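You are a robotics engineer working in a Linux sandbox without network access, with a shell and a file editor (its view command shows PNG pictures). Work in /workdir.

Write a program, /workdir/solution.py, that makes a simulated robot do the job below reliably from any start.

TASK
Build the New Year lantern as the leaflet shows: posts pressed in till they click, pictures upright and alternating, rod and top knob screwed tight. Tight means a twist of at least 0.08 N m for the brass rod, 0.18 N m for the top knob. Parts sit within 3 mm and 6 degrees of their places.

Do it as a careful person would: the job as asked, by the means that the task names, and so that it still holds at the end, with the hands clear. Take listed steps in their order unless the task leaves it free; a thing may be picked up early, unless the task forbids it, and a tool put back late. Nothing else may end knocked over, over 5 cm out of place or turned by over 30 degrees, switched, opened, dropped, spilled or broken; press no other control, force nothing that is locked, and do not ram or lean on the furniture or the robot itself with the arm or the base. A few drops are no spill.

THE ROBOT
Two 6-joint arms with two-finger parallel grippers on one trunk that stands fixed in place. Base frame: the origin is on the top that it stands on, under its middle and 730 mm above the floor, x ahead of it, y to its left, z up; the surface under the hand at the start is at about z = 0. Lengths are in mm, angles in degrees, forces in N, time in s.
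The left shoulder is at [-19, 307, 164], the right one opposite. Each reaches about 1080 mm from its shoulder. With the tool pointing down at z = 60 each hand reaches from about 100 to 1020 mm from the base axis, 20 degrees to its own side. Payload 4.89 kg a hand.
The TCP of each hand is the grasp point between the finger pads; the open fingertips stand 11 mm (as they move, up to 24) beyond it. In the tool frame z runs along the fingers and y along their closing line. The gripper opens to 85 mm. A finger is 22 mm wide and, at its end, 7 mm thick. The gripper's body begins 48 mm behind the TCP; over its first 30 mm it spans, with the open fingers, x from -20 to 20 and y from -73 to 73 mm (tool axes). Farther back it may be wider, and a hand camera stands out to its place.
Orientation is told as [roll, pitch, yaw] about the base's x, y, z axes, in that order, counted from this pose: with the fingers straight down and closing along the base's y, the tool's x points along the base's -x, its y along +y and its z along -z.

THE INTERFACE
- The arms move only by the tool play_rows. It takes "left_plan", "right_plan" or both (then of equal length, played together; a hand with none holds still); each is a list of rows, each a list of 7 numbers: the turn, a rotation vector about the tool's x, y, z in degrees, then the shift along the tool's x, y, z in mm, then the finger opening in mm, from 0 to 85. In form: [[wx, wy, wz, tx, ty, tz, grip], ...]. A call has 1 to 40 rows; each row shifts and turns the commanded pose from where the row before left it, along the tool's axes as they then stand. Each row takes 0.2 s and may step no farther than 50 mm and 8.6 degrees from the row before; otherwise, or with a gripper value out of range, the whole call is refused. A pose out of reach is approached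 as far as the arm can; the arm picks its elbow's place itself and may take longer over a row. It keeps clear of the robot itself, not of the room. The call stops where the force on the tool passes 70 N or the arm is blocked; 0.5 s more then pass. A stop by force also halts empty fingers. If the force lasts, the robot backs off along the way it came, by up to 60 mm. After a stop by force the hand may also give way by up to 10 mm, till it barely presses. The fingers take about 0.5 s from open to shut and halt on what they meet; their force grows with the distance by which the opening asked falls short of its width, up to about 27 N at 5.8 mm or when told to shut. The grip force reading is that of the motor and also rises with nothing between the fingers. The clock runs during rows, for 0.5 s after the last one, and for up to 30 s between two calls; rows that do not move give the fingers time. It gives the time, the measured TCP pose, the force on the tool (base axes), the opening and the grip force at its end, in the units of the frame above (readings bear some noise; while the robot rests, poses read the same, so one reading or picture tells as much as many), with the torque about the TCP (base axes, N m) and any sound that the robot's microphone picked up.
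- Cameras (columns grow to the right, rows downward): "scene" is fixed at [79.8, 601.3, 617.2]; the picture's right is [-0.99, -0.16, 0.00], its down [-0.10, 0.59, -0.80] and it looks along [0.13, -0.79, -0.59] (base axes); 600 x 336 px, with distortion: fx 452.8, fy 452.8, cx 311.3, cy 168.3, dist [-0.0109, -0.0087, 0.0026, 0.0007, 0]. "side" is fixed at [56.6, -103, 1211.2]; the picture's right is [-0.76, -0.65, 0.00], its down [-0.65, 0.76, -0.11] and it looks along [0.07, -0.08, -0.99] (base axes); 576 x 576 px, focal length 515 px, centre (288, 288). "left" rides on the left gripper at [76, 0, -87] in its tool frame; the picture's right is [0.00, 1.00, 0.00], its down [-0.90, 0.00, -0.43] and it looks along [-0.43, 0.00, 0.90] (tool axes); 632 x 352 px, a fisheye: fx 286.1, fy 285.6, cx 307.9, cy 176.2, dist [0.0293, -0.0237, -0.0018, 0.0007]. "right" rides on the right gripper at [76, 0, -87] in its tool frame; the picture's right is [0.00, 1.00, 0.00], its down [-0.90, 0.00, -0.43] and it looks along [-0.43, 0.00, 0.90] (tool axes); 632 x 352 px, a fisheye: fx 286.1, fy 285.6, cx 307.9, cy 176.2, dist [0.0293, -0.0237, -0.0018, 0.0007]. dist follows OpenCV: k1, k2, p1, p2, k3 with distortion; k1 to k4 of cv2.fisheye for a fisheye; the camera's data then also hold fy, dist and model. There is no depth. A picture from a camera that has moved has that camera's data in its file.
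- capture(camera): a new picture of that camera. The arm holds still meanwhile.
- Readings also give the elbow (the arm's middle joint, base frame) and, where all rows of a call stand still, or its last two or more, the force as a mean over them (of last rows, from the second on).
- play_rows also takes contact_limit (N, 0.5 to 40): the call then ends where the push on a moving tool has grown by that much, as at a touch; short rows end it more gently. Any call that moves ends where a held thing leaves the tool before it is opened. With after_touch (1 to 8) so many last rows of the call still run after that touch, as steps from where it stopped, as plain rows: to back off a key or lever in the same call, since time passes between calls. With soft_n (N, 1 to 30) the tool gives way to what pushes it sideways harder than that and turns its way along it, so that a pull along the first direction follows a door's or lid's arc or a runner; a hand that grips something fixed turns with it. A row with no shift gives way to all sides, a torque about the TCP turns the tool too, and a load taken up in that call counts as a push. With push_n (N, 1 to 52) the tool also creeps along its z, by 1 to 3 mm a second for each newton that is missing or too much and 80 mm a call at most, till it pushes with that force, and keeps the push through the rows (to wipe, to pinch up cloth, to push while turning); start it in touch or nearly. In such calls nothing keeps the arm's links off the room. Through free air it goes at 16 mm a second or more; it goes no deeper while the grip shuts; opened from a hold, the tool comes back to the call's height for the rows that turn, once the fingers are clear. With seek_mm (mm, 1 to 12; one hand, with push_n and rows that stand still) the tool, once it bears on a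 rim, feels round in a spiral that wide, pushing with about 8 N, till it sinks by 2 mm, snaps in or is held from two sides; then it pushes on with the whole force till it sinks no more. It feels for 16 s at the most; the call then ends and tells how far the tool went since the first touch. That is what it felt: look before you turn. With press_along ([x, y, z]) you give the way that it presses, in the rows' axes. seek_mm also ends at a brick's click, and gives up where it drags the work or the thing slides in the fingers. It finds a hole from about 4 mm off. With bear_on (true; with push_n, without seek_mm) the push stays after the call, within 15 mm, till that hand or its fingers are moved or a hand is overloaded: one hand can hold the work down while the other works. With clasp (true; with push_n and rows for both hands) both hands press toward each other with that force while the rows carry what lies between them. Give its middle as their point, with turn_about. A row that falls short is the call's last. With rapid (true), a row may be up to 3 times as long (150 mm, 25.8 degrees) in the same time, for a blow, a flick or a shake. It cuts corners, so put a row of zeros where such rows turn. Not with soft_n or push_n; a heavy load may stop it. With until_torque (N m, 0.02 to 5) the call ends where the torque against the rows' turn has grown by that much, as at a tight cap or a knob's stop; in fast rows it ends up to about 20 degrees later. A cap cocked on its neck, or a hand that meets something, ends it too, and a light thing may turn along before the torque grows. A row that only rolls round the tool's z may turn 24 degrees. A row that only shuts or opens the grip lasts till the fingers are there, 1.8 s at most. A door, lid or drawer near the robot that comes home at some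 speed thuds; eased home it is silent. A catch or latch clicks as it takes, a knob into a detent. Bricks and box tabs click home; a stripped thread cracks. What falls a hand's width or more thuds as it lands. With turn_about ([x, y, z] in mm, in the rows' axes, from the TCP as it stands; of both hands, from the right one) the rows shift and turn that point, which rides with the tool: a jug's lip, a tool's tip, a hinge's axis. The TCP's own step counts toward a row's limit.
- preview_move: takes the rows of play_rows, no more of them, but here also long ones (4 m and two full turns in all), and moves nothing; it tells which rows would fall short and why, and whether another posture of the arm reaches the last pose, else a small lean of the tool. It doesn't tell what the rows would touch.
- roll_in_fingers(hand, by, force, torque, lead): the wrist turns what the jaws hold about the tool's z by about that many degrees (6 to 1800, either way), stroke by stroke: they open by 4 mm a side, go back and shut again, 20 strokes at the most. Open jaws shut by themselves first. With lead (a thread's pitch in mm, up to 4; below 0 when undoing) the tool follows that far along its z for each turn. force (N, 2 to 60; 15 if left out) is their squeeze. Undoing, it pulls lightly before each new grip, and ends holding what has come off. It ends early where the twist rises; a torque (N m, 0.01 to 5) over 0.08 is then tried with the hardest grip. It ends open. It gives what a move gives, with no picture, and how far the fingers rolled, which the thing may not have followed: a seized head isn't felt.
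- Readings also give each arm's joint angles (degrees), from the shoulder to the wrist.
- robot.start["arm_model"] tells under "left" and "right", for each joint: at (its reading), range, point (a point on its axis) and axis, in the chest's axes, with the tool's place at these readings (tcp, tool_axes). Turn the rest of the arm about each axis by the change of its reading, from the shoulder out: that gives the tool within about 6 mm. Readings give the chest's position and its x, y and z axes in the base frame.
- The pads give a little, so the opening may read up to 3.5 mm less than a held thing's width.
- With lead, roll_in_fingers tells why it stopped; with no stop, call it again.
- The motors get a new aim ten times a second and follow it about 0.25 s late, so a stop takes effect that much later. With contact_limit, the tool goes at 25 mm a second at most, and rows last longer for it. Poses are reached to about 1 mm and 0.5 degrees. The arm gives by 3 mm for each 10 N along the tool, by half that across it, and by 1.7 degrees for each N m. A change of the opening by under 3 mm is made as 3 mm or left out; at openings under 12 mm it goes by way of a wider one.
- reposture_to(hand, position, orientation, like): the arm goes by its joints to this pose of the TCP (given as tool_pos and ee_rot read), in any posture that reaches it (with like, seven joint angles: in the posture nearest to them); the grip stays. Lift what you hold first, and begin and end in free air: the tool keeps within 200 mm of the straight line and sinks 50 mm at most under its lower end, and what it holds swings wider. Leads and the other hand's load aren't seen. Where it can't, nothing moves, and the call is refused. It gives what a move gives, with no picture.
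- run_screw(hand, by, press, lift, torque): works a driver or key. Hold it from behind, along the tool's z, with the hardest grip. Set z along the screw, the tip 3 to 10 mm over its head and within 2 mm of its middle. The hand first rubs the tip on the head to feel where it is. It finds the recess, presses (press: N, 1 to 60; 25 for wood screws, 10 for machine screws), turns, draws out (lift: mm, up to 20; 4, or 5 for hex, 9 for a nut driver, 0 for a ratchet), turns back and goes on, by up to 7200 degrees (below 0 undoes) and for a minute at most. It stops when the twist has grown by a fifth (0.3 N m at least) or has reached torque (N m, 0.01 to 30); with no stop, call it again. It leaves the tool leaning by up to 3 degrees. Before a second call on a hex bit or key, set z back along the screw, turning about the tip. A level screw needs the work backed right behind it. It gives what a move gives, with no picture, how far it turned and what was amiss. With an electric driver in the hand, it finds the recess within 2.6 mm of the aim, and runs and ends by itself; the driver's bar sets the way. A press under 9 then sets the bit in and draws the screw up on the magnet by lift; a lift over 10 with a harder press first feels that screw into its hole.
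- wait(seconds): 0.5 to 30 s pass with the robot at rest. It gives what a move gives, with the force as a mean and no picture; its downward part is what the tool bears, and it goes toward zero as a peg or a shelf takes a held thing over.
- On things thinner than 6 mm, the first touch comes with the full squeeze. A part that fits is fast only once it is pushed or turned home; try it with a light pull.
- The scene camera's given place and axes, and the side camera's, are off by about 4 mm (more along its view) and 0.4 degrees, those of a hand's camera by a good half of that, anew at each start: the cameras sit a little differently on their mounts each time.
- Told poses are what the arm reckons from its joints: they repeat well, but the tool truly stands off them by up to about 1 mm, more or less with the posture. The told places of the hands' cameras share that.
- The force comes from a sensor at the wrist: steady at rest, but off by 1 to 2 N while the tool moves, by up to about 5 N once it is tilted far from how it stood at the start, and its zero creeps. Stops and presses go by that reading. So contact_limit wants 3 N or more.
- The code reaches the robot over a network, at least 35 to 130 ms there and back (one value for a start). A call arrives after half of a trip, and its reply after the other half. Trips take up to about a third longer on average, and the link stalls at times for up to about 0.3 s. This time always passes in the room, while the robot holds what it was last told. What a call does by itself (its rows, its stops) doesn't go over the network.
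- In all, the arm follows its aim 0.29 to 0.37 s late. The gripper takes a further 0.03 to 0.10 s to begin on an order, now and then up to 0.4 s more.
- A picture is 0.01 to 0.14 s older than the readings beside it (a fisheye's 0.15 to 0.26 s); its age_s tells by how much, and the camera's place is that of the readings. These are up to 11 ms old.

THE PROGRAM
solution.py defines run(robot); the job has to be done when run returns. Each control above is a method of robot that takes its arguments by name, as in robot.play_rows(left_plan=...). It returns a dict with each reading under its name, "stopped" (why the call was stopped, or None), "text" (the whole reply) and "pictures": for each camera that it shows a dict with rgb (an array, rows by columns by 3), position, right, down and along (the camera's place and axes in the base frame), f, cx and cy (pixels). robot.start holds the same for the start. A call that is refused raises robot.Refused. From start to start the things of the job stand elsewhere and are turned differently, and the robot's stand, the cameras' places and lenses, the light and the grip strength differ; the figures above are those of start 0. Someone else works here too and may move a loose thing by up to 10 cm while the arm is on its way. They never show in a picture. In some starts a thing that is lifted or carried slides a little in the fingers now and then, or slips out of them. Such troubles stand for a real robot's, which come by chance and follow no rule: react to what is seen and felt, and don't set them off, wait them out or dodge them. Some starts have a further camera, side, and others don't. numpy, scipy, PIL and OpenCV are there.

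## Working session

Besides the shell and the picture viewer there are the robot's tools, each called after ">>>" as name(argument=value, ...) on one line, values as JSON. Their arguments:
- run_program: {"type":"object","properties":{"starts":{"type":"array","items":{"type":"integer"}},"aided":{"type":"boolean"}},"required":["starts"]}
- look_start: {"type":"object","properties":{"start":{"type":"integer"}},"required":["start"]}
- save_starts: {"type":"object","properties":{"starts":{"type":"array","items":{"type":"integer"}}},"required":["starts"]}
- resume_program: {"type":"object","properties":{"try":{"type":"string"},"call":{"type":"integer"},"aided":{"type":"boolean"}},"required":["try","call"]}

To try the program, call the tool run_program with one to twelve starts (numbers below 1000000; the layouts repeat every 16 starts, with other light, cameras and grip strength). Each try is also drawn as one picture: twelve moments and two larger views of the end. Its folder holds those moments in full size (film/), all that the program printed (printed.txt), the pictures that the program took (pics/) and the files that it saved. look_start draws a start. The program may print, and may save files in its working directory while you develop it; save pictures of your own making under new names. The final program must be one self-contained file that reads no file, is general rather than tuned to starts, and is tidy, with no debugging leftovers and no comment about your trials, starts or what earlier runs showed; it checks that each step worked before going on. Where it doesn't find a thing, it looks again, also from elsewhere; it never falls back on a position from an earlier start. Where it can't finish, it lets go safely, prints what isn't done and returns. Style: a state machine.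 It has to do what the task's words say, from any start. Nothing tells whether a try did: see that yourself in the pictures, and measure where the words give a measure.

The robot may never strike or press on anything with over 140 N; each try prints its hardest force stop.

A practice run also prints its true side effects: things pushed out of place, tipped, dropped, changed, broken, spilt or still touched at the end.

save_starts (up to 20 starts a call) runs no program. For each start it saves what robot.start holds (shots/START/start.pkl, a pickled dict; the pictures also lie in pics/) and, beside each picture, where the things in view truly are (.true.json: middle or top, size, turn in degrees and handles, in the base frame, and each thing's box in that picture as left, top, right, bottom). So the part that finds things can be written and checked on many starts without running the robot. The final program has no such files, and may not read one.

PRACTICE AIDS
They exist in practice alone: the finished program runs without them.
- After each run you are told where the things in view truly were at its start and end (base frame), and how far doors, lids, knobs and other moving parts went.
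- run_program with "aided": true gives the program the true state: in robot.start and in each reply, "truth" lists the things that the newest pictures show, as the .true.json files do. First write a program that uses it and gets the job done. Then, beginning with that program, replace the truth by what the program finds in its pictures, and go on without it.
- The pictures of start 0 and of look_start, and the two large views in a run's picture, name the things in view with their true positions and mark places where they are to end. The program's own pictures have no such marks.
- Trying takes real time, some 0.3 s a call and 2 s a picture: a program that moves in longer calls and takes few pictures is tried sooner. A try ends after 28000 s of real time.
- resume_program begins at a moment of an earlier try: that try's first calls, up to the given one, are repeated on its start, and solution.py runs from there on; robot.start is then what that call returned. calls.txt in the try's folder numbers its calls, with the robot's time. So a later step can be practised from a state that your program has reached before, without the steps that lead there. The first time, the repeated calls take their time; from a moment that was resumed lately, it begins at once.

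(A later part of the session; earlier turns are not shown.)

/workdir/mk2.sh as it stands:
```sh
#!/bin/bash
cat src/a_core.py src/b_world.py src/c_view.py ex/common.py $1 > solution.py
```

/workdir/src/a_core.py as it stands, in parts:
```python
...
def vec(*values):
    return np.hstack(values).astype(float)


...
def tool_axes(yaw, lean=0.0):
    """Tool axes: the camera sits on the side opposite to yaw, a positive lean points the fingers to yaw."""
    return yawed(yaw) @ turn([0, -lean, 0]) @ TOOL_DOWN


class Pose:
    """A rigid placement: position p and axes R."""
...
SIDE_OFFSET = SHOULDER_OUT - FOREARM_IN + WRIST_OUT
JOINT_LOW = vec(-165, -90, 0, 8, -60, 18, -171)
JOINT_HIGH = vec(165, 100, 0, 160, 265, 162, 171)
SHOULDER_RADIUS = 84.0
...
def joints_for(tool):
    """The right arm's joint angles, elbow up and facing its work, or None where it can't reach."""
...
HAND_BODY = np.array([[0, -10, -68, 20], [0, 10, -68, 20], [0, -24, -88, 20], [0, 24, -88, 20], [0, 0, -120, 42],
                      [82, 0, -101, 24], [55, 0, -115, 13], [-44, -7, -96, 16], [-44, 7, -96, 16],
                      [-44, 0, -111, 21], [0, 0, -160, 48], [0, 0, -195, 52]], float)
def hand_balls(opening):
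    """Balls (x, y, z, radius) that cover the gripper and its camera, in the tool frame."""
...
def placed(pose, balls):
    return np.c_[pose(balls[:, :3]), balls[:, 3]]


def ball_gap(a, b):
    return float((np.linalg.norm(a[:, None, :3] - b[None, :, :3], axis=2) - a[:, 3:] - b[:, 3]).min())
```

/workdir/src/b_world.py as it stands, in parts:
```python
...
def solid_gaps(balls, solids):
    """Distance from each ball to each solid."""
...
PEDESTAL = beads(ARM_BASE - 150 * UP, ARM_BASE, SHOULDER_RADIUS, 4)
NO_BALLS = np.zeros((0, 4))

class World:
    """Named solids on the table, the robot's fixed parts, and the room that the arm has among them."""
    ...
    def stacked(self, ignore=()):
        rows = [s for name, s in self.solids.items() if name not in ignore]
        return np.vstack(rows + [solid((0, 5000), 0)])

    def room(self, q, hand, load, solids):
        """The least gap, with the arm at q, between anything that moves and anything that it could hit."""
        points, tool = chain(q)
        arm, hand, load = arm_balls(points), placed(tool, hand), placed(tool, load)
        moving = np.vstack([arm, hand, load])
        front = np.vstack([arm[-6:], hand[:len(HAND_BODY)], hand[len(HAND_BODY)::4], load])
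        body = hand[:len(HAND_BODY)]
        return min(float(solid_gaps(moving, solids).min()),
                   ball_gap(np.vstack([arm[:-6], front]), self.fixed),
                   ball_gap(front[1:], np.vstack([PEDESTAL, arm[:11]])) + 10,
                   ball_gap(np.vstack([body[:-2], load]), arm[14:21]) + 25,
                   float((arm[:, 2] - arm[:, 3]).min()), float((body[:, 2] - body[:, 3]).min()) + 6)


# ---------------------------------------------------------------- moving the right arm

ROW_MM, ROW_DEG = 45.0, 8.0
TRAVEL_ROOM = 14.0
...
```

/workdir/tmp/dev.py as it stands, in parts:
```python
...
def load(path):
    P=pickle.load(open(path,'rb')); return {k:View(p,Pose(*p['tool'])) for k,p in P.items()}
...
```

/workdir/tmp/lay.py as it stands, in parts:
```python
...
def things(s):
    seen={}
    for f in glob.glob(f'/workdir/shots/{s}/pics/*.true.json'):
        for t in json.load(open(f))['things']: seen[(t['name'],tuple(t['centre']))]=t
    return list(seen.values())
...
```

```bash
cd /workdir; cat src/c_view.py; cat tmp/dev.py; cat tmp/lay.py
```

```text
# ---------------------------------------------------------------- pictures and outlines

CAMERA_MOUNT = Pose((76, 0, -87), Rotation.from_matrix([[0, -0.903, -0.43], [1, 0, 0], [0, -0.43, 0.903]]).as_matrix())


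class View:
    """A hand camera's picture, which maps between points and pixels."""

    def __init__(self, picture, tool, opening=85.0, mount=None):
        self.rgb = np.asarray(picture["rgb"])
        self.focal = vec(picture["f"], picture.get("fy", picture["f"]))
        self.centre = vec(picture["cx"], picture["cy"])
        self.bend = vec(picture["dist"])
        axes = Rotation.from_matrix(np.stack([picture[k] for k in ("right", "down", "along")], 1)).as_matrix()
        self.tool = tool
        self.camera = tool @ mount if mount else Pose(picture["position"], axes)
        self.tones = cv2.GaussianBlur(np.sqrt(self.rgb.astype(np.float32) / 255), (0, 0), 0.6)
        rows, columns = np.indices(self.rgb.shape[:2])
        self.open = (np.hypot(columns - self.centre[0], rows - self.centre[1]) < 1.07 * self.focal[0]).astype(np.uint8)
        self.open[:3] = self.open[-3:] = self.open[:, :3] = self.open[:, -3:] = 0
        self.hide(placed(tool, np.vstack([HAND_BODY[:2], hand_balls(opening)[len(HAND_BODY):]])), 3)

    def hide(self, balls, margin=0.0):
        """Marks the pixels that these balls cover as telling nothing."""
        local = (balls[:, :3] - self.camera.p) @ self.camera.R
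        away = np.linalg.norm(local, axis=1)
        for pixel, size, ahead in zip(self.pixels(balls[:, :3]), (balls[:, 3] + margin) / away, local[:, 2] / away):
            if size < 1 and ahead > 0.17:
                cv2.circle(self.open, tuple(int(round(c)) for c in pixel),
                           int(1.08 * self.focal[0] * math.asin(size)) + 1, 0, -1)

    def distortion(self, angle):
        return 1 + np.polyval(vec(self.bend[::-1], 0), angle ** 2)

    def pixels(self, points, camera=None):
        camera = camera or self.camera
        local = (np.asarray(points, float) - camera.p) @ camera.R
        out = np.hypot(local[..., 0], local[..., 1]) + 1e-9
        angle = np.minimum(np.arctan2(out, local[..., 2]), 1.4)
        return local[..., :2] * (angle * self.distortion(angle) / out)[..., None] * self.focal + self.centre

    def rays(self, pixels):
        offset = (np.asarray(pixels, float) - self.centre) / self.focal
        bent = np.hypot(offset[..., 0], offset[..., 1]) + 1e-9
        angle = bent
        for _ in range(8):
            angle = bent / self.distortion(np.minimum(angle, 1.4))
        local = np.concatenate([offset * (np.sin(angle) / bent)[..., None], np.cos(angle)[..., None]], -1)
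        return local @ self.camera.R.T

    def on_level(self, pixels, z):
        rays = self.rays(pixels)
        return self.camera.p + rays * ((z - self.camera.p[2]) / rays[..., 2])[..., None]

    def shows(self, pixels):
        return sample(self.open, pixels, cv2.INTER_NEAREST) > 0


def sample(image, pixels, method=cv2.INTER_LINEAR):
    """The image's values at any array of pixels; zero outside it."""
    spots = np.asarray(pixels, np.float32).reshape(-1, 2)
    padded = np.resize(spots, (len(spots) // 1024 + 1, 1024, 2))
    values = cv2.remap(image, padded, None, method).reshape(-1, *image.shape[2:])
    return values[:len(spots)].reshape(*np.shape(pixels)[:-1], *image.shape[2:])


# An outline has a row for each sample of an edge: its point, its tangent, the direction across it, and
# 1 where the picture gets lighter in that direction, -1 where darker, 0 where it may do either.

def segment(a, b, across, lighter=0, spacing=3.0):
    a, b = vec(a), vec(b)
    count = max(2, round(norm(b - a) / spacing))
    points = a + (b - a) * (np.arange(count)[:, None] + 0.5) / count
    return np.c_[points, np.tile(vec(unit(b - a), across, lighter), (count, 1))]


def circle(radius, z, lighter=0, centre=(0, 0), count=24):
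    out = np.array([heading(360 * k / count) for k in range(count)])
    return np.c_[vec(centre[:2], z) + radius * out, np.cross(UP, out), out, np.full(count, lighter)]


def rectangle(half_x, half_y, z, lighter=0, spacing=3.0):
    return np.vstack([segment((-half_x, s * half_y, z), (half_x, s * half_y, z), (0, s, 0), lighter, spacing)
                      for s in (-1, 1)] +
                     [segment((s * half_x, -half_y * 0.7, z), (s * half_x, half_y * 0.7, z), (s, 0, 0), lighter, spacing)
                      for s in (-1, 1)])


def moved(pose, outline):
    return np.c_[pose(outline[:, :3]), outline[:, 3:6] @ pose.R.T, outline[:, 6:9] @ pose.R.T, outline[:, 9]]


def sixfold(outline):
    return np.vstack([moved(flat((0, 0), 60 * k), outline) for k in range(6)])


def hexagon(radius, z, lighter=0, spacing=5.0):
    return sixfold(segment(radius * heading(0) + z * UP, radius * heading(60) + z * UP, heading(30), lighter, spacing))


def flanks(eye, radius, low, high, centre=(0, 0), lighter=0, spacing=4.0):
    """The two lines along which an upright cylinder's side turns away from the eye."""
    towards = vec(eye[:2], 0) - vec(centre[:2], 0)
    spread = math.degrees(math.acos(min(1.0, radius / (norm(towards) + 1e-9))))
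    outs = [heading(bearing(towards) + s * spread) for s in (-1, 1)]
    return np.vstack([segment(vec(centre[:2], low) + radius * out, vec(centre[:2], high) + radius * out, out,
                              lighter, spacing) for out in outs])


def facing(outline, eye, sign=1):
    """The samples whose outward direction points to the eye's side, or with sign -1 away from it."""
    return outline[sign * np.sum((eye - outline[:, :3]) * outline[:, 6:9], 1) > 0]


def in_picture(view, outline):
    """Pixels and unit normals of an outline that is given in the base frame."""
    pixels = view.pixels(outline[:, :3])
    along = unit(view.pixels(outline[:, :3] + 0.2 * outline[:, 3:6]) - pixels)
    normals = np.c_[-along[:, 1], along[:, 0]]
    outward = np.sum(normals * (view.pixels(outline[:, :3] + 0.2 * outline[:, 6:9]) - pixels), 1)
    return pixels, normals * np.where(outward < 0, -1, 1)[:, None]


EDGE_FLOOR, EDGE_FULL = 0.02, 0.09


def edge_profiles(view, outline, reach):
    """For each sample, how strong an edge lies at each half pixel along its normal."""
    pixels, normals = in_picture(view, outline)
    offsets = np.arange(-2 * reach - 2, 2 * reach + 3) / 2
    spots = pixels[:, None] + offsets[:, None] * normals[:, None]
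    sideways = np.c_[normals[:, 1], -normals[:, 0]][:, None]
    tones = sum(sample(view.tones, spots + s * sideways) for s in (-1.2, 0, 1.2)) / 3
    change = tones[:, 4:] - tones[:, :-4]
    strength = np.linalg.norm(change, axis=2)
    strength[(change @ vec(0.5, 0.3, 0.2)) * outline[:, 9:] < 0] = 0
    seen = view.shows(spots)
    strength[~(seen[:, 4:] & seen[:, :-4])] = 0
    return pixels, normals, offsets[2:-2], strength


def find_edges(view, outline, reach):
    """The nearest clear edge to each sample: its pixel, the normal there, a weight and the offset."""
    pixels, normals, offsets, strength = edge_profiles(view, outline, reach)
    before, middle, after = strength[:, :-2], strength[:, 1:-1], strength[:, 2:]
    peaks = (middle >= before) & (middle > after) & (middle > EDGE_FLOOR) & (before > 0) & (after > 0)
    merit = peaks * np.sqrt(middle) * np.exp(-0.7 * (offsets[1:-1] / reach) ** 2)
    rows, best = np.arange(len(pixels)), merit.argmax(1)
    a, b, c = before[rows, best], middle[rows, best], after[rows, best]
    offset = offsets[1:-1][best] + 0.25 * (a - c) / np.minimum(a - 2 * b + c, -1e-6)
    weight = (merit[rows, best] > 0) * np.minimum(1, b / EDGE_FULL)
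    offset = np.where(weight > 0, offset, 0)
    return pixels + offset[:, None] * normals, normals, weight, offset


def nudged(pose, change):
    """The pose shifted and turned along its own axes."""
    return pose @ Pose(change[:3], turn(change[3:]))


ON_TABLE = vec(30, 30, 0, 0, 0, 30)


def fit_outline(views, shape, pose, slack=ON_TABLE, reaches=(5, 3, 2, 2), mount_slack=None):
    """Fits a shape's pose to the edges in the views.

    shape(eye) gives the outline seen from eye, in the thing's own frame; slack says how far each of the pose's
    six values may stray. With mount_slack the camera's mount is fitted too. Gives the pose, the share of
    the visible outline that lies on edges, and the mount.
    """
    mount = views[0].tool.inverse() @ views[0].camera
    scale = vec(slack, np.zeros(6) if mount_slack is None else mount_slack)
    free = np.flatnonzero(scale)

    def unpack(values):
        change = np.zeros(12)
        change[free] = values * scale[free]
        return nudged(pose, change[:6]), nudged(mount, change[6:])

    def match(values, reach):
        thing, camera = unpack(values)
        found = []
        for view in views:
            view.camera = view.camera if mount_slack is None else view.tool @ camera
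            outline = shape(thing.inverse()(view.camera.p))
            outline = outline[view.shows(view.pixels(thing(outline[:, :3])))]
            if len(outline):
                found.append((view, outline[:, :3], *find_edges(view, moved(thing, outline), reach)))
        return found

    def errors(values, found):
        thing, camera = unpack(values)
        return vec(*[weight * np.sum(normals * (view.pixels(
            thing(points), None if mount_slack is None else view.tool @ camera) - pixels), 1)
            for view, points, pixels, normals, weight, _ in found], 0.5 * values)

    values = np.zeros(len(free))
    for reach in reaches:
        found = match(values, reach)
        if not found:
            return pose, 0.0, mount
        values = optimize.least_squares(errors, values, args=(found,), loss="cauchy", f_scale=reach / 4,
                                        max_nfev=12, diff_step=None).x
    hits = [(weight > 0.3) & (np.abs(offset) < 1.0) for *_, weight, offset in match(values, 2)]
    thing, camera = unpack(values)
    return thing, float(vec(*hits).mean()) if sum(map(len, hits)) > 8 else 0.0, camera


def search_outline(view, shape, pose, reach, turns=(0,), step=1.0):
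    """The level shift (up to reach) and turn of the pose that lay most of its outline on edges, and that share."""
    grid = np.arange(-reach, reach + step / 2, step)
    shifts = np.array([(x, y) for x in grid for y in grid if math.hypot(x, y) <= reach + 0.1])
    best = (-1.0, pose)
    for angle in turns:
        thing = Pose(pose.p, yawed(angle) @ pose.R)
        outline = moved(thing, shape(thing.inverse()(view.camera.p)))
        outline = outline[::max(1, len(outline) // 150)]
        pixels, normals = in_picture(view, outline)
        spots = view.pixels(outline[None, :, :3] + np.c_[shifts, np.zeros(len(shifts))][:, None])
        change = sample(view.tones, spots + 1.5 * normals) - sample(view.tones, spots - 1.5 * normals)
        strength = np.minimum(np.linalg.norm(change, axis=2) / (1.5 * EDGE_FULL), 1)
        strength[(change @ vec(0.5, 0.3, 0.2)) * outline[:, 9] < 0] = 0
        seen = view.shows(spots)
        score = (strength * seen).sum(1) / np.maximum(seen.sum(1), 0.6 * len(outline))
        if score.max() > best[0]:
            best = (float(score.max()), thing + vec(shifts[score.argmax()], 0))
    return best[1], best[0]
import pickle,sys
for f in ('a_core','b_world','c_view'): exec(open(f'/workdir/src/{f}.py').read())
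def load(path):
    P=pickle.load(open(path,'rb')); return {k:View(p,Pose(*p['tool'])) for k,p in P.items()}
def plane_img(v,c,ex,ey,xr,yr,res,grid=10,gam=0.7,label=''):
    gx=np.arange(xr[0],xr[1],res); gy=np.arange(yr[1],yr[0],-res)
    Q=vec(c)+gx[None,:,None]*ex+gy[:,None,None]*ey; uv=v.pixels(Q).astype(np.float32)
    im=cv2.remap(v.rgb,uv[...,0],uv[...,1],cv2.INTER_CUBIC)[...,::-1]; im=(255*(im/255.)**gam).astype(np.uint8).copy()
    if grid:
      for x in range(int(math.ceil(xr[0]/grid))*grid,xr[1],grid):
        for y in range(int(math.ceil(yr[0]/grid))*grid,yr[1],grid):
            cv2.circle(im,(int(round((x-xr[0])/res)),int(round((yr[1]-y)/res))),1 if x==0 or y==0 else 0,(255,255,0),-1)
    cv2.putText(im,label,(3,14),0,0.5,(255,255,255)); return im
def profile(v,xy,xr,zr,res,**k):
    d=unit(vec(xy[:2],0)-vec(v.camera.p[:2],0)); return plane_img(v,vec(xy[:2],0),np.cross(d,UP),UP,xr,zr,res,**k)
def top(v,xy,z,h,res,**k): return plane_img(v,vec(xy[:2],z),vec(0,-1,0),vec(1,0,0),(-h,h),(-h,h),res,**k)
def tile(ims,W=1500):
    rows=[[]]
    for i in ims:
        if sum(j.shape[1] for j in rows[-1])+i.shape[1]>W: rows.append([])
        rows[-1].append(i)
    out=[]
    for r in rows:
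        H=max(i.shape[0] for i in r); r=np.hstack([np.pad(i,((0,H-i.shape[0]),(0,0),(0,0))) for i in r]); out.append(r)
    W=max(r.shape[1] for r in out)
    return np.vstack([np.pad(r,((0,0),(0,W-r.shape[1]),(0,0))) for r in out])
def show(ims,W=1500,name='a'): cv2.imwrite(f'/workdir/tmp/{name}.png',tile(ims,W))
def draw(v,shape,pose,scale=3,pad=25,gam=.6,label=''):
    o=moved(pose,shape(pose.inverse()(v.camera.p))); px=v.pixels(o[:,:3]); ok=v.shows(px)
    H,W=v.rgb.shape[:2]
    lo=np.clip(px.min(0)-pad,0,[W-20,H-20]).astype(int); hi=np.clip(px.max(0)+pad,lo+20,[W,H]).astype(int)
    im=cv2.resize(v.rgb[lo[1]:hi[1],lo[0]:hi[0],::-1],None,fx=scale,fy=scale,interpolation=cv2.INTER_CUBIC); im=(255*(im/255.)**gam).astype(np.uint8)
    for p,k in zip(px,ok): cv2.circle(im,tuple(np.round((p-lo+.5)*scale-.5).astype(int).tolist()),1 if scale>2 else 0,(0,255,0) if k else (255,0,255),-1)
    cv2.putText(im,label,(3,14),0,0.5,(255,255,255)); return im
import pickle,json,glob,numpy as np,cv2,sys
def things(s):
    seen={}
    for f in glob.glob(f'/workdir/shots/{s}/pics/*.true.json'):
        for t in json.load(open(f))['things']: seen[(t['name'],tuple(t['centre']))]=t
    return list(seen.values())
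if __name__=='__main__':
  ims=[]
  for s in range(16):
    d=pickle.load(open(f'shots/{s}/start.pkl','rb'))
    k=0.3; im=np.full((240,420,3),255,np.uint8)
    px=lambda x,y:(int((280-y)*k),int((700-x)*k))
    cv2.circle(im,px(60,-420),int(75*k),(100,100,100),-1); cv2.circle(im,px(60,-420),int(210*k),(0,0,255),1)
    q1=np.radians(d['right_joint angles'][0]+90); cv2.line(im,px(60,-420),px(60+160*np.cos(q1),-420+160*np.sin(q1)),(200,150,100),int(120*k))
    for t in things(s):
        c=t['centre']; n=t['name']
        if 'pane' in n:
            a=np.radians(t['yaw']); e=26*np.array([np.cos(a),np.sin(a)]); cv2.line(im,px(*(c[:2]-e)),px(*(c[:2]+e)),(0,0,200) if 'blo' in n else (0,150,0),2)
        else:
            cv2.circle(im,px(*c[:2]),max(2,int(t['size'][0]/2*k)),(0,0,0),-1 if t['size'][0]<20 else 1)
            if t['size'][0]>20: cv2.putText(im,n.split()[-1][:4] if 'ring' not in n else n[:4],px(c[0],c[1]+40),0,0.35,(150,0,0))
        if 'post' in n:
            a=np.radians(t['yaw']); o=-42*np.array([np.cos(a),np.sin(a)])
            cv2.circle(im,px(*(c[:2]+o)),2,(0,0,0),-1)
    cv2.putText(im,str(s),(5,20),0,0.7,(0,0,0),2); cv2.rectangle(im,(0,0),(419,239),(0,0,0)); ims.append(im)
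  cv2.imwrite('tmp/a.png',np.vstack([np.hstack(ims[i:i+4]) for i in range(0,16,4)]))
```

View /workdir/start0/pics/000_scene.png

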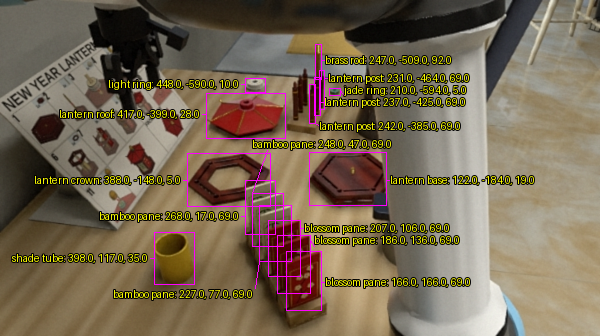

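```bash
cd /workdir; python tmp/lay.py; cat tmp/cal.py; cat ex/e6.py; python -c "
import sys; sys.path.insert(0,'tmp')
from lay import *
for t in things(2): print(t)
"
```

```text
exec(open('/workdir/tmp/dev.py').read())
import time
V=load('/workdir/runs/008_start2/pics.pkl')
def mk(R=70,rh=5.2,hl=27,hw=3,Ro=88,z=26,ap=None,zs=37):
    ap=ap or R*.866
    o=np.vstack([sixfold(circle(rh,z,1,(R,0),12)),sixfold(moved(flat(ap*heading(30),120),rectangle(hl,hw,z,1,5))),hexagon(Ro,z),circle(4,zs,0,count=12)])
    return lambda eye:o
vs=[V[f'base{k}'] for k in range(8)]
t=time.time(); pose,sc=search_outline(vs[0],mk(),flat((355,-440),0),12,range(-30,30,2)); print(pose.p,pose.yaw,sc,time.time()-t)
for v in vs:
    p,_=search_outline(v,mk(),pose,6,(-1,0,1)); p,q,_=fit_outline([v],mk(),p); print(p.p.round(1),round(p.yaw,2),q)
t=time.time()
pose,q,m=fit_outline(vs,mk(),pose,vec(30,30,3,0,0,30),(8,5,3,2,2),vec(3,3,3,.4,.4,.4))
print(pose.p,pose.yaw,q,m.p,rotvec_of(CAMERA_MOUNT.R.T@m.R),time.time()-t)
for v in vs:
    p,q,_=fit_outline([v],mk(),pose,vec(30,30,3,0,0,30)); print(p.p.round(2),round(p.yaw,2),q)
for name,o in (('holes',sixfold(circle(5.2,26,1,(70,0),12))),('slotlong',sixfold(moved(flat(60.6*heading(30),120),rectangle(27,3,26,1,5)[:22]))),('slotend',sixfold(moved(flat(60.6*heading(30),120),rectangle(27,3,26,1,5)[22:]))),('hex',hexagon(88,26))):
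    off=[];rad=[]
    for v in vs:
        oo=moved(pose,o); oo=oo[v.shows(v.pixels(oo[:,:3]))]
        px,n,w,f=find_edges(v,oo,3); P=v.on_level(px,pose.p[2]+26); d=np.sum((P-oo[:,:3])*oo[:,6:9],1); off+=list(d[w>.5]); rad+=list((d*np.sum(oo[:,6:9]*unit((oo[:,:3]-pose.p)*[1,1,0]),1))[w>.5])
    print(name,np.median(off),np.std(off),np.mean(rad))
pickle.dump((m.p,m.R),open('/workdir/tmp/m8.pkl','wb'))
show([draw(vs[1],mk(),pose,2.2),draw(V['base_s'],mk(),pose,2.2)])
def run(robot):
    park_left(robot)
    w,T=truth_world(robot); arm=Arm(robot,w)
    B=vec(T['lantern base']['centre'][:2],25)
    for k,y in enumerate((0,60,120,-60,-120,-170)): look(arm,f'base{k}',B,165,[y],0)
    look(arm,'base6',B,200,[0],-25); look(arm,'base7',B,140,[90],-25)
    look(arm,'base_s',B,190,[90,100,110,120,135,180,-90],50)
    ring=[90,-90,120,-120,60,-60,150,-150,180,30,-30,0]
    for n,z,d in (('light ring',10,130),('shade tube',40,150),('jade ring',5,130),('lantern roof',30,200),('lantern crown',10,170)):
        c=vec(T[n]['centre'][:2],z)
        look(arm,n+'_s',c,d+40,ring,50) or look(arm,n+'_s',c,d+60,ring,35)
        look(arm,n+'_t',c,d,ring,-25) or look(arm,n+'_t',c,d+30,ring,-25); look(arm,n+'_o',c,d+10,ring[1:],0)
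    c=vec(28,-862,15); look(arm,'knob_s',c,170,ring,50); look(arm,'knob_o',c,130,ring,0); look(arm,'knob_t',c,110,ring,-25)
    look(arm,'rod_s',(243,-752,130),170,ring,60); look(arm,'posts_s',(243,-700,70),230,[70,60,110,120,45],50); look(arm,'posts_t',(243,-680,127),170,ring,-25)
    look(arm,'posts_s2',(264,-670,90),180,[180,170,-170,160,-160],55)
    look(arm,'rack_s',(271,-91,60),190,[-90,-100,-80],50);look(arm,'rack_s2',(271,-160,50),220,[180,170,-170,160],45); look(arm,'rack_t',(275,-180,132),150,ring,-25)
{'name': 'lantern base', 'centre': [359.0, -442.0, 19.0], 'size': [188.0, 163.0, 37.0], 'yaw': -12.0, 'tilt': 0, 'foot_top_z': [0.0, 37.0], 'box': [9, -26, 124, 128]}
{'name': 'light ring', 'centre': [366.0, -871.0, 10.0], 'size': [58.0, 58.0, 20.0], 'yaw': 89.0, 'tilt': 0, 'foot_top_z': [0.0, 20.0]}
{'name': 'shade tube', 'centre': [145.0, -237.0, 35.0], 'size': [55.0, 55.0, 70.0], 'yaw': 46.0, 'tilt': 0, 'foot_top_z': [0.0, 70.0], 'box': [112, -136, 209, -72]}
{'name': 'lantern crown', 'centre': [475.0, -148.0, 5.0], 'size': [180.0, 156.0, 10.0], 'yaw': -7.0, 'tilt': 0, 'foot_top_z': [0.0, 10.0], 'box': [180, 40, 309, 180]}
{'name': 'blossom pane', 'centre': [271.0, -91.0, 69.0], 'size': [52.0, 4.0, 126.0], 'yaw': 3.0, 'tilt': 0, 'foot_top_z': [6.0, 132.0], 'box': [261, -122, 294, -30]}
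{'name': 'blossom pane', 'centre': [273.0, -127.0, 69.0], 'size': [52.0, 4.0, 126.0], 'yaw': 3.0, 'tilt': 0, 'foot_top_z': [6.0, 132.0], 'box': [202, -119, 269, -22]}
{'name': 'blossom pane', 'centre': [274.0, -162.0, 69.0], 'size': [52.0, 4.0, 126.0], 'yaw': 3.0, 'tilt': 0, 'foot_top_z': [6.0, 132.0], 'box': [152, -115, 244, -13]}
{'name': 'bamboo pane', 'centre': [276.0, -198.0, 69.0], 'size': [52.0, 4.0, 126.0], 'yaw': 3.0, 'tilt': 0, 'foot_top_z': [6.0, 132.0], 'box': [110, -110, 220, 0]}
{'name': 'bamboo pane', 'centre': [277.0, -234.0, 69.0], 'size': [52.0, 4.0, 126.0], 'yaw': 3.0, 'tilt': 0, 'foot_top_z': [6.0, 132.0], 'box': [75, -104, 196, 14]}
{'name': 'bamboo pane', 'centre': [279.0, -270.0, 69.0], 'size': [52.0, 4.0, 126.0], 'yaw': 3.0, 'tilt': 0, 'foot_top_z': [6.0, 132.0], 'box': [48, -97, 174, 26]}
{'name': 'lantern roof', 'centre': [415.0, -657.0, 28.0], 'size': [213.0, 186.0, 56.0], 'yaw': -180.0, 'tilt': 0, 'foot_top_z': [0.0, 56.0], 'box': [-15, 41, 43, 166]}
{'name': 'jade ring', 'centre': [159.0, -602.0, 5.0], 'size': [30.0, 30.0, 10.0], 'yaw': -76.0, 'tilt': 0, 'foot_top_z': [0.0, 10.0]}
{'name': 'brass rod', 'centre': [243.0, -752.0, 92.0], 'size': [14.0, 14.0, 175.0], 'yaw': 180.0, 'tilt': 0, 'foot_top_z': [5.0, 180.0]}
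{'name': 'lantern post', 'centre': [222.0, -630.0, 69.0], 'size': [14.0, 14.0, 117.0], 'yaw': 180.0, 'tilt': 0, 'foot_top_z': [10.0, 127.0]}
{'name': 'lantern post', 'centre': [222.0, -670.0, 69.0], 'size': [14.0, 14.0, 117.0], 'yaw': 180.0, 'tilt': 0, 'foot_top_z': [10.0, 127.0]}
{'name': 'lantern post', 'centre': [221.0, -710.0, 69.0], 'size': [14.0, 14.0, 117.0], 'yaw': 180.0, 'tilt': 0, 'foot_top_z': [10.0, 127.0]}
```

View /workdir/tmp/a.png

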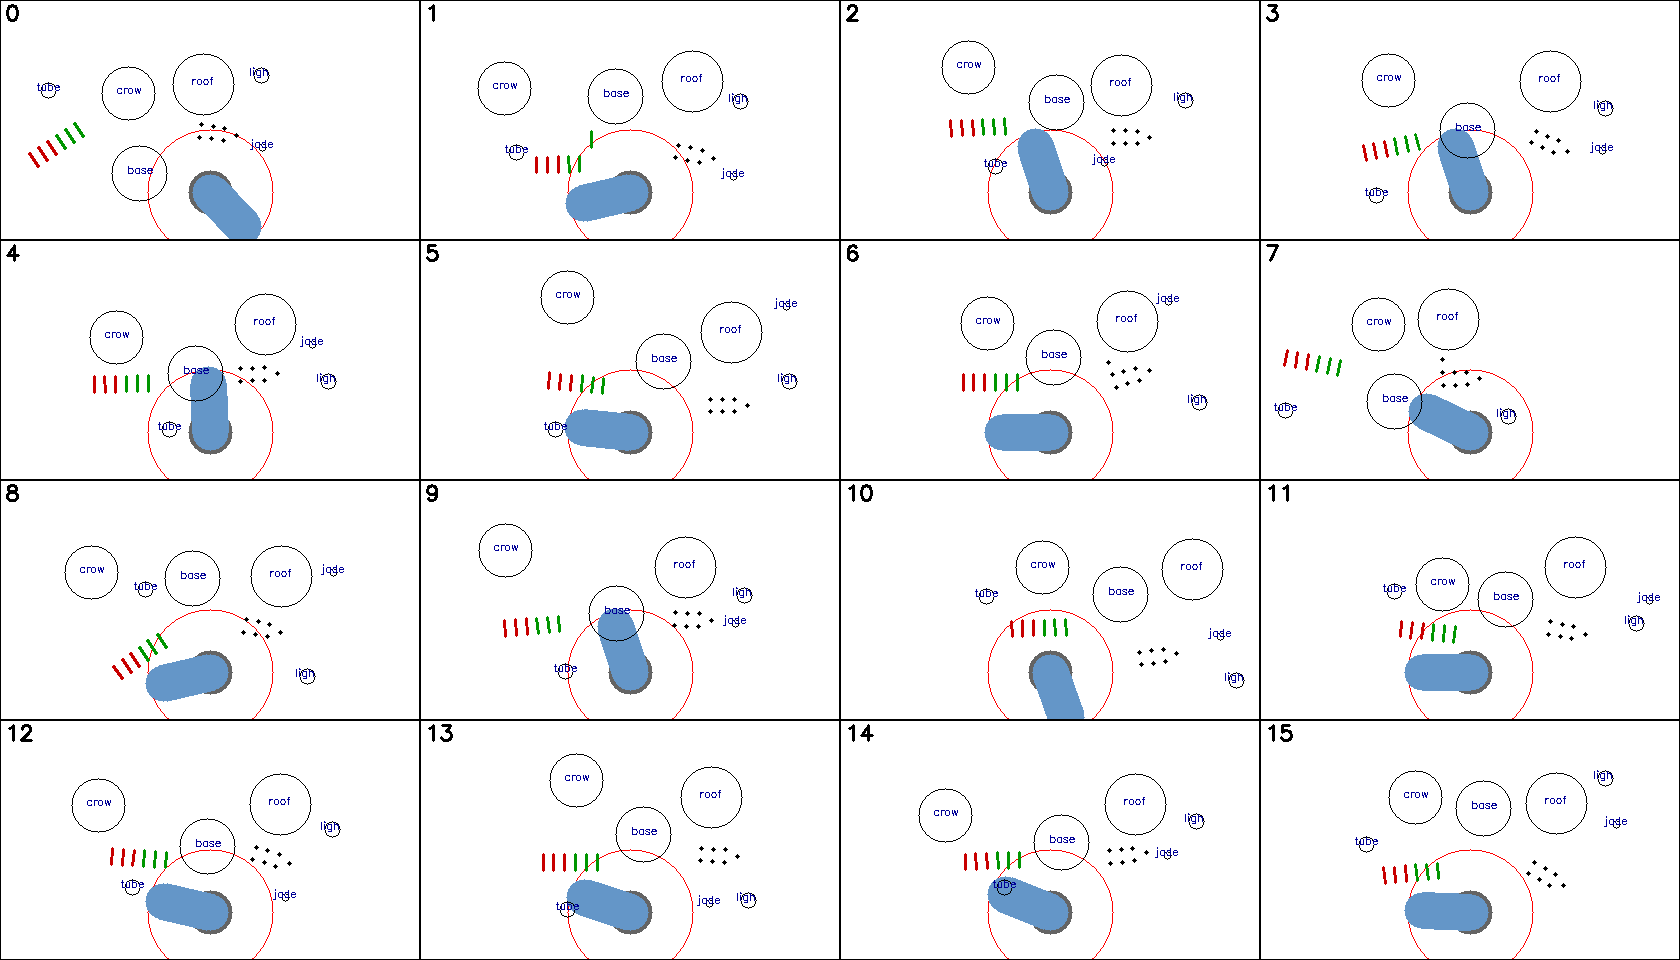

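```bash
cd /workdir; cat tmp/selfc2.py; cat ex/e7.py; python -c "
import pickle
d=pickle.load(open('shots/2/start.pkl','rb'))
for j in d['arm_model']['right']['joints'] if 'joints' in d['arm_model']['right'] else []: print(j)
print(d['arm_model']['right'].keys() if hasattr(d['arm_model']['right'],'keys') else d['arm_model']['right'])
for s in range(32):
    d=pickle.load(open(f'shots/{s}/start.pkl','rb')); print(s,d['right_joint angles'],d['left_joint angles'],list(d['pictures']))
"
```

```text
exec(open('/workdir/tmp/dev.py').read())
import re
D=pickle.load(open('runs/009_start2/prev.pkl','rb'))
ok=[];bad=[]
for path,t in D:
    m=re.search(r'row (\d+): ([^;]*); short by ([\d.]+)',t)
    if m is None: ok+=path[-3:]
    else:
        k=int(re.search(r'short: rows? (\d+)',t).group(1))-1
        ok+=path[max(6,k-3):k]
        if 'meet' in t: bad.append(path[k])
def feats(q):
    pts,t=chain(q); arm=arm_balls(pts); own=np.vstack([PEDESTAL,arm[:13]]); hb=placed(t,hand_balls(85))
    P=[[0,0,-242],[0,0,-190],[0,0,-140],[0,0,-100],[82,0,-101]]
    f=[ball_gap(np.c_[t([p]),[0]],own) for p in P]+[ball_gap(hb[len(HAND_BODY):],own),ball_gap(hb[:len(HAND_BODY)-2],own), min(ball_gap(arm,MAST),ball_gap(hb,MAST))]
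    return f
F=np.array([feats(q) for q in ok]); G=np.array([feats(q) for q in bad])
print(F.min(0).round(),np.percentile(F,1,axis=0).round())
for th in ([75,75,55,0,30,0,0,0],[85,80,60,0,30,5,5,5],[85,80,65,0,35,10,10,5],[85,85,70,0,35,14,14,10]):
    g=(G-th).min(1); f=(F-th).min(1); print(th,(g>0).sum(),(f<0).sum(),len(g),len(f))
for i in np.where(g>0)[0]: print(G[i].round(),bad[i].round())
import re
def run(robot):
    park_left(robot)
    w,T=truth_world(robot); arm=Arm(robot,w); rng=np.random.default_rng(1)
    arm.follow([vec(-40,0,0,90,90,90,-40)])
    out=[]
    while len(out)<700:
        q=vec(rng.uniform(-110,80),rng.uniform(-55,35),0,rng.uniform(110,160),0,rng.uniform(20,160),rng.uniform(-165,165))
        q[4]=q[1]+q[3]-rng.uniform(-70,75)
        t=tool_at(q)
        if not 10<t.p[2]<330 or t.R[2,2]>-0.35 or t.p[0]<-60: continue
        if math.hypot(t.p[0]-60,t.p[1]+420)>380 and math.hypot(*t.p[:2])>300: continue
        qa=q.copy(); qa[1]=0; qa[3]=90; qa[4]=90; qa[5]=90
        q0=arm.joints
        path=[q0+(qa-q0)*s for s in np.linspace(0,1,7)[1:]]+[qa+(q-qa)*s for s in np.linspace(0,1,15)[1:]]
        try: r=robot.preview_move(right_plan=arm.rows_through([tool_at(x) for x in path]))
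        except robot.Refused as e: continue
        out.append((path,r['text']))
    pickle.dump(out,open('prev.pkl','wb'))
dict_keys(['at', 'range', 'point', 'axis', 'slides', 'tcp', 'tool_axes'])
0 [134.1, -80.1, 0.0, 41.0, -39.1, 90.0, 134.1] [34.8, 15.2, 0.0, 84.7, 99.8, 90.0, 34.8] ['scene', 'right', 'left', 'side']
1 [14.3, -13.1, 0.0, 128.5, 115.3, 90.0, 14.3] [36.5, 16.5, 0.0, 77.9, 94.4, 90.0, 36.4] ['scene', 'right', 'left', 'side']
2 [-72.8, 7.4, 0.0, 83.8, 91.2, 90.0, -72.8] [38.0, 18.7, 0.0, 79.4, 98.1, 90.0, 38.0] ['scene', 'right', 'left', 'side']
3 [-72.6, 6.7, 0.0, 85.5, 92.3, 90.0, -72.6] [34.6, 14.7, 0.0, 83.9, 98.5, 90.0, 34.6] ['scene', 'right', 'left', 'side']
4 [-88.5, 2.7, 0.0, 99.0, 101.6, 90.0, -88.4] [32.5, 25.6, 0.0, 63.4, 89.1, 90.0, 32.5] ['scene', 'right', 'left', 'side']
5 [-5.7, -44.7, 0.0, 114.7, 70.1, 90.1, -5.7] [42.4, 9.6, 0.0, 85.3, 94.9, 90.0, 42.4] ['scene', 'right', 'left', 'side']
6 [0.6, -4.3, 0.0, 105.0, 100.8, 90.1, 0.4] [33.6, 13.7, 0.0, 86.3, 100.1, 90.0, 33.6] ['scene', 'right', 'left', 'side']
7 [-25.1, -29.4, 0.0, 118.8, 89.4, 90.0, -25.1] [35.5, 15.8, 0.0, 82.5, 98.2, 89.9, 35.9] ['scene', 'right', 'left', 'side']
8 [14.3, -13.0, 0.0, 128.4, 115.3, 90.1, 14.2] [35.6, 15.5, 0.0, 80.8, 96.4, 90.0, 35.6] ['scene', 'right', 'left', 'side']
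9 [-72.7, 8.2, 0.0, 93.3, 101.5, 89.9, -72.8] [39.2, 5.4, 0.0, 85.3, 90.7, 90.0, 39.1] ['scene', 'right', 'left', 'side']
10 [109.5, -75.1, 0.0, 60.4, -14.8, 90.0, 109.6] [28.3, 20.7, 0.0, 67.3, 88.0, 90.0, 28.3] ['scene', 'right', 'left', 'side']
11 [0.4, 14.6, 0.0, 84.4, 99.0, 90.0, 0.4] [33.6, 13.8, 0.0, 87.1, 100.8, 90.0, 33.6] ['scene', 'right', 'left', 'side']
12 [-12.1, -53.1, 0.0, 127.5, 74.5, 90.1, -12.3] [39.9, 6.4, 0.0, 83.0, 89.5, 90.0, 39.8] ['scene', 'right', 'left', 'side']
13 [-17.2, -39.3, 0.0, 126.2, 86.9, 90.0, -17.2] [37.6, 18.3, 0.0, 80.5, 98.8, 90.0, 37.6] ['scene', 'right', 'left', 'side']
14 [-22.0, -26.9, 0.0, 123.4, 96.4, 90.0, -22.0] [29.3, 21.7, 0.0, 68.6, 90.3, 90.0, 29.3] ['scene', 'right', 'left', 'side']
15 [-1.8, -42.9, 0.0, 119.7, 76.7, 90.0, -1.7] [39.1, 19.6, 0.0, 73.9, 93.4, 90.0, 39.1] ['scene', 'right', 'left', 'side']
16 [-31.0, -7.5, 0.0, 98.4, 90.9, 89.9, -31.0] [42.1, 9.2, 0.0, 84.9, 94.2, 90.0, 42.1] ['scene', 'right', 'left', 'side']
17 [14.3, -13.1, 0.0, 128.5, 115.4, 90.0, 14.2] [42.4, 9.8, 0.0, 86.2, 96.0, 90.0, 42.5] ['scene', 'right', 'left', 'side']
18 [-72.2, 5.8, 0.0, 85.6, 91.3, 89.9, -72.1] [35.3, 29.2, 0.0, 62.1, 91.3, 90.0, 35.3] ['scene', 'right', 'left', 'side']
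19 [-72.4, 7.1, 0.0, 93.2, 100.2, 90.0, -72.4] [37.6, 18.5, 0.0, 81.2, 99.8, 90.0, 37.6] ['scene', 'right', 'left', 'side']
20 [-88.5, 2.1, 0.0, 93.8, 95.9, 90.0, -88.5] [43.3, 10.6, 0.0, 84.0, 94.6, 90.0, 43.2] ['scene', 'right', 'left', 'side']
21 [-5.7, -45.2, 0.0, 116.6, 71.4, 90.1, -5.7] [28.2, 20.6, 0.0, 65.8, 86.4, 90.0, 28.2] ['scene', 'right', 'left', 'side']
22 [0.5, -4.1, 0.0, 105.0, 100.9, 90.0, 0.5] [35.1, 29.0, 0.0, 61.8, 90.8, 89.9, 35.2] ['scene', 'right', 'left', 'side']
23 [-17.0, -55.2, 0.0, 124.1, 68.9, 90.0, -17.1] [39.1, 19.6, 0.0, 66.5, 86.1, 90.0, 39.1] ['scene', 'right', 'left', 'side']
24 [14.3, -13.0, 0.0, 128.5, 115.4, 90.0, 14.2] [31.8, 24.8, 0.0, 65.7, 90.4, 90.0, 31.9] ['scene', 'right', 'left', 'side']
25 [-72.7, 8.3, 0.0, 94.2, 102.5, 90.0, -72.7] [42.8, 9.9, 0.0, 82.7, 92.6, 90.0, 42.8] ['scene', 'right', 'left', 'side']
26 [0.3, 14.7, 0.0, 84.4, 99.0, 90.0, 0.4] [37.9, 3.8, 0.0, 85.8, 89.8, 90.0, 37.9] ['scene', 'right', 'left', 'side']
27 [1.1, -41.4, 0.0, 126.1, 84.7, 90.0, 1.1] [41.1, 7.8, 0.0, 82.6, 90.4, 90.0, 41.1] ['scene', 'right', 'left', 'side']
28 [-28.0, -30.9, 0.0, 112.1, 81.3, 90.1, -28.1] [39.4, 20.6, 0.0, 78.0, 98.6, 89.9, 39.4] ['scene', 'right', 'left', 'side']
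29 [-13.9, -54.1, 0.0, 126.9, 72.9, 90.0, -13.8] [35.3, 29.5, 0.0, 66.5, 96.0, 90.0, 35.3] ['scene', 'right', 'left', 'side']
30 [-9.3, -50.4, 0.0, 125.4, 75.1, 90.0, -9.4] [42.7, 10.0, 0.0, 85.3, 95.4, 90.0, 42.7] ['scene', 'right', 'left', 'side']
31 [-1.4, -41.9, 0.0, 117.0, 75.1, 90.1, -1.2] [42.3, 9.2, 0.0, 79.3, 88.7, 90.0, 42.3] ['scene', 'right', 'left', 'side']
```

```bash
cd /workdir; python - <<'E'
import re
a=open('src/a_core.py').read()
a=a.replace("JOINT_LOW = vec(-165, -90, 0, 8, -60, 18, -171)","JOINT_LOW = vec(-165, -90, 0, 8, -60, 28, -171)")
a=a.replace("JOINT_HIGH = vec(165, 100, 0, 160, 265, 162, 171)","JOINT_HIGH = vec(165, 100, 0, 156, 265, 143, 171)")
open('src/a_core.py','w').write(a)
b=open('src/b_world.py').read()
old=b[b.index("        moving = np.vstack([arm, hand, load])"):b.index("\n\n# ---------------------------------------------------------------- moving the right")]
new='''        body, fingers = hand[:len(HAND_BODY)], hand[len(HAND_BODY)::3]
        front = np.vstack([placed(tool, WRIST_GUARD), body[:-2], fingers, load])
        return min(float(solid_gaps(np.vstack([arm, hand, load]), solids).min()),
                   ball_gap(np.vstack([arm, front]), self.fixed) + 5,
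                   ball_gap(front, np.vstack([PEDESTAL, arm[:13]])) + 2,
                   float((arm[:, 2] - arm[:, 3]).min()), float((body[:, 2] - body[:, 3]).min()) + 6)
'''
b=b.replace(old,new)
b=b.replace("NO_BALLS = np.zeros((0, 4))","WRIST_GUARD = np.array([[0, 0, -242, 77], [0, 0, -190, 75], [0, 0, -140, 57], [82, 0, -101, 28]], float)\nNO_BALLS = np.zeros((0, 4))")
open('src/b_world.py','w').write(b)
c=open('src/c_view.py').read()
print(c[c.index('class View'):c.index('    def hide')])
E
cat > tmp/reach.py <<'E'
exec(open('/workdir/tmp/dev.py').read())
import time
w=World(); S=w.stacked(); hb=hand_balls(30); t=time.time();n=0
for z,leans in ((25,(0,20,40,60)),(110,(0,20,40,60)),(160,(0,20,40,60))):
  for lean in leans:
    out=[]
    for rel in range(-180,180,30):
        best=None
        for d in range(100,420,10):
            q=joints_for(Pose(vec(60+d*math.cos(-.6),-420+d*math.sin(-.6),z),tool_axes(-34.4+rel,lean)))
            n+=1
            if q is not None and w.room(q,hb,NO_BALLS,S)>5: best=d;break
        out.append(best)
    print(z,lean,out)
print((time.time()-t)/n)
E
python tmp/reach.py
```

```text
class View:
    """A hand camera's picture, which maps between points and pixels."""

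    def __init__(self, picture, tool, opening=85.0, mount=None):
        self.rgb = np.asarray(picture["rgb"])
        self.focal = vec(picture["f"], picture.get("fy", picture["f"]))
        self.centre = vec(picture["cx"], picture["cy"])
        self.bend = vec(picture["dist"])
        axes = Rotation.from_matrix(np.stack([picture[k] for k in ("right", "down", "along")], 1)).as_matrix()
        self.tool = tool
        self.camera = tool @ mount if mount else Pose(picture["position"], axes)
        self.tones = cv2.GaussianBlur(np.sqrt(self.rgb.astype(np.float32) / 255), (0, 0), 0.6)
        rows, columns = np.indices(self.rgb.shape[:2])
        self.open = (np.hypot(columns - self.centre[0], rows - self.centre[1]) < 1.07 * self.focal[0]).astype(np.uint8)
        self.open[:3] = self.open[-3:] = self.open[:, :3] = self.open[:, -3:] = 0
        self.hide(placed(tool, np.vstack([HAND_BODY[:2], hand_balls(opening)[len(HAND_BODY):]])), 3)


25 0 [280, 280, 280, 280, 280, 280, 280, 280, 280, 280, 280, 380]
25 20 [180, 200, 230, 280, 330, 360, 380, 360, 310, 250, 210, 180]
25 40 [110, 120, 170, 260, 350, 410, None, None, 330, 200, 230, 120]
25 60 [None, None, None, None, None, None, None, None, None, None, None, None]
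110 0 [220, 220, 220, 220, 230, 230, 220, 220, 220, 220, 220, 380]
110 20 [150, 150, 180, 210, 260, 310, 320, 250, 250, 220, 200, 150]
110 40 [120, 120, 130, 190, 320, 400, None, 390, 270, 230, 230, 130]
110 60 [110, 120, 120, 140, None, None, None, None, 280, 230, 300, None]
160 0 [220, 220, 220, 220, 220, 220, 220, 220, 220, 220, 220, 380]
160 20 [150, 150, 190, 230, 260, 280, 300, 250, 240, 210, 200, 160]
160 40 [140, 130, 130, 140, 270, 370, 400, 300, 270, 230, 230, 150]
160 60 [130, 120, 120, 140, None, None, None, None, 290, 240, 300, None]
0.0001805485859691101
```

```bash
cd /workdir; cat > tmp/t.py <<'E'
exec(open('/workdir/tmp/dev.py').read())
d=pickle.load(open('shots/2/start.pkl','rb')); print(d['arm_model']['right']['range'])
w=World(); S=w.stacked(); hb=hand_balls(70)
JOINT_LOW[:]=-400; JOINT_HIGH[:]=400
for rel in (-180,-135,-90,-45,0,45,90,135):
  for d in (200,300,400,500):
    q=joints_for(Pose(vec(60+d*math.cos(-.6),-420+d*math.sin(-.6),20),tool_axes(-34.4+rel,60)))
    print(rel,d,None if q is None else (q.round(),round(w.room(q,hb,NO_BALLS,S))))
E
python tmp/t.py
```

```text
[[-170.0, 170.0], [-95.0, 112.0], [0.0, 0.0], [2.0, 164.0], [-66.0, 273.0], [-170.0, 170.0], [-175.0, 175.0]]
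-180 200 (array([-53.,  19.,   0., 131.,  91., 106., 170.]), -19)
-180 300 (array([-50.,  28.,   0., 114.,  83., 103., 172.]), -19)
-180 400 (array([-47.,  38.,   0.,  96.,  75., 101., 174.]), -19)
-180 500 (array([-45.,  49.,   0.,  75.,  64.,  99., 175.]), -19)
-135 200 (array([-32.,  16.,   0., 138., 102., 126., 155.]), -19)
-135 300 (array([-33.,  25.,   0., 122.,  96., 126., 155.]), -19)
-135 400 (array([-33.,  34.,   0., 106.,  88., 127., 155.]), -19)
-135 500 (array([-33.,  43.,   0.,  87.,  79., 127., 154.]), -19)
-90 200 (array([-16.,  14.,   0., 156., 141., 145., 124.]), -19)
-90 300 (array([-21.,  21.,   0., 145., 144., 147., 116.]), -19)
-90 400 (array([-24.,  28.,   0., 132., 142., 148., 110.]), -19)
-90 500 (array([-26.,  35.,   0., 117., 138., 149., 107.]), -19)
-45 200 (array([-22., 111.,   0., 168., 322., 137.,  38.]), -136)
-45 300 (array([-29.,  68.,   0., 161., 277., 132.,  31.]), -75)
-45 400 (array([-31.,  51.,   0., 149., 249., 130.,  29.]), -19)
-45 500 (array([-32.,  46.,   0., 136., 232., 130.,  28.]), -19)
0 200 None
0 300 None
0 400 (array([-79.,  78.,   0., 163., 292.,  52., -26.]), -104)
0 500 (array([-62.,  52.,   0., 148., 256.,  66., -15.]), -19)
45 200 (array([-164.,  -32.,    0.,  171.,   80.,   85., -177.]), -96)
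45 300 (array([-118.,   -3.,    0.,  165.,  116.,   47., -148.]), -19)
45 400 (array([ -92.,   18.,    0.,  157.,  154.,   32., -114.]), -19)
45 500 (array([-78.,  31.,   0., 143., 178.,  30., -87.]), -19)
90 200 (array([-108.,    7.,    0.,  150.,   97.,   76., -172.]), -19)
90 300 (array([ -91.,   15.,    0.,  139.,   98.,   61., -162.]), -19)
90 400 (array([ -79.,   23.,    0.,  126.,   98.,   52., -153.]), -19)
90 500 (array([ -71.,   31.,    0.,  112.,   97.,   46., -146.]), -19)
135 200 (array([ -78.,   16.,    0.,  136.,   92.,   89., -179.]), -19)
135 300 (array([ -69.,   25.,    0.,  120.,   86.,   81., -175.]), -19)
135 400 (array([ -63.,   34.,    0.,  104.,   79.,   76., -172.]), -19)
135 500 (array([ -59.,   44.,    0.,   85.,   70.,   72., -169.]), -19)
```

```bash
cd /workdir; sed -i 's/for z,leans in .*/for z,leans in ((22,(-20,-40,-60)),(110,(-20,-40,-60)),(225,(0,-40,-60))):/' tmp/reach.py; python tmp/reach.py
```

```text
22 -20 [380, 360, 320, 260, 220, 200, 180, 200, 230, 280, 330, 370]
22 -40 [None, None, 330, 230, 190, 160, 130, 120, 170, 260, 350, 410]
22 -60 [None, None, 300, 210, 150, 120, 110, 120, 130, None, None, None]
110 -20 [320, 250, 250, 220, 200, 180, 160, 150, 180, 210, 260, 350]
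110 -40 [None, 390, 270, 230, 170, 130, 120, 120, 130, 190, 320, 400]
110 -60 [None, None, 280, 230, 170, 130, 110, 120, 120, 140, None, None]
225 0 [230, 230, 230, 230, 230, 230, 230, 230, 230, 230, 230, 380]
225 -40 [310, 270, 240, 220, 180, 140, 120, 110, 110, 110, 150, 330]
225 -60 [None, 310, 270, 230, 180, 140, 120, 110, 110, 100, None, 400]
0.00017818387965589925
```

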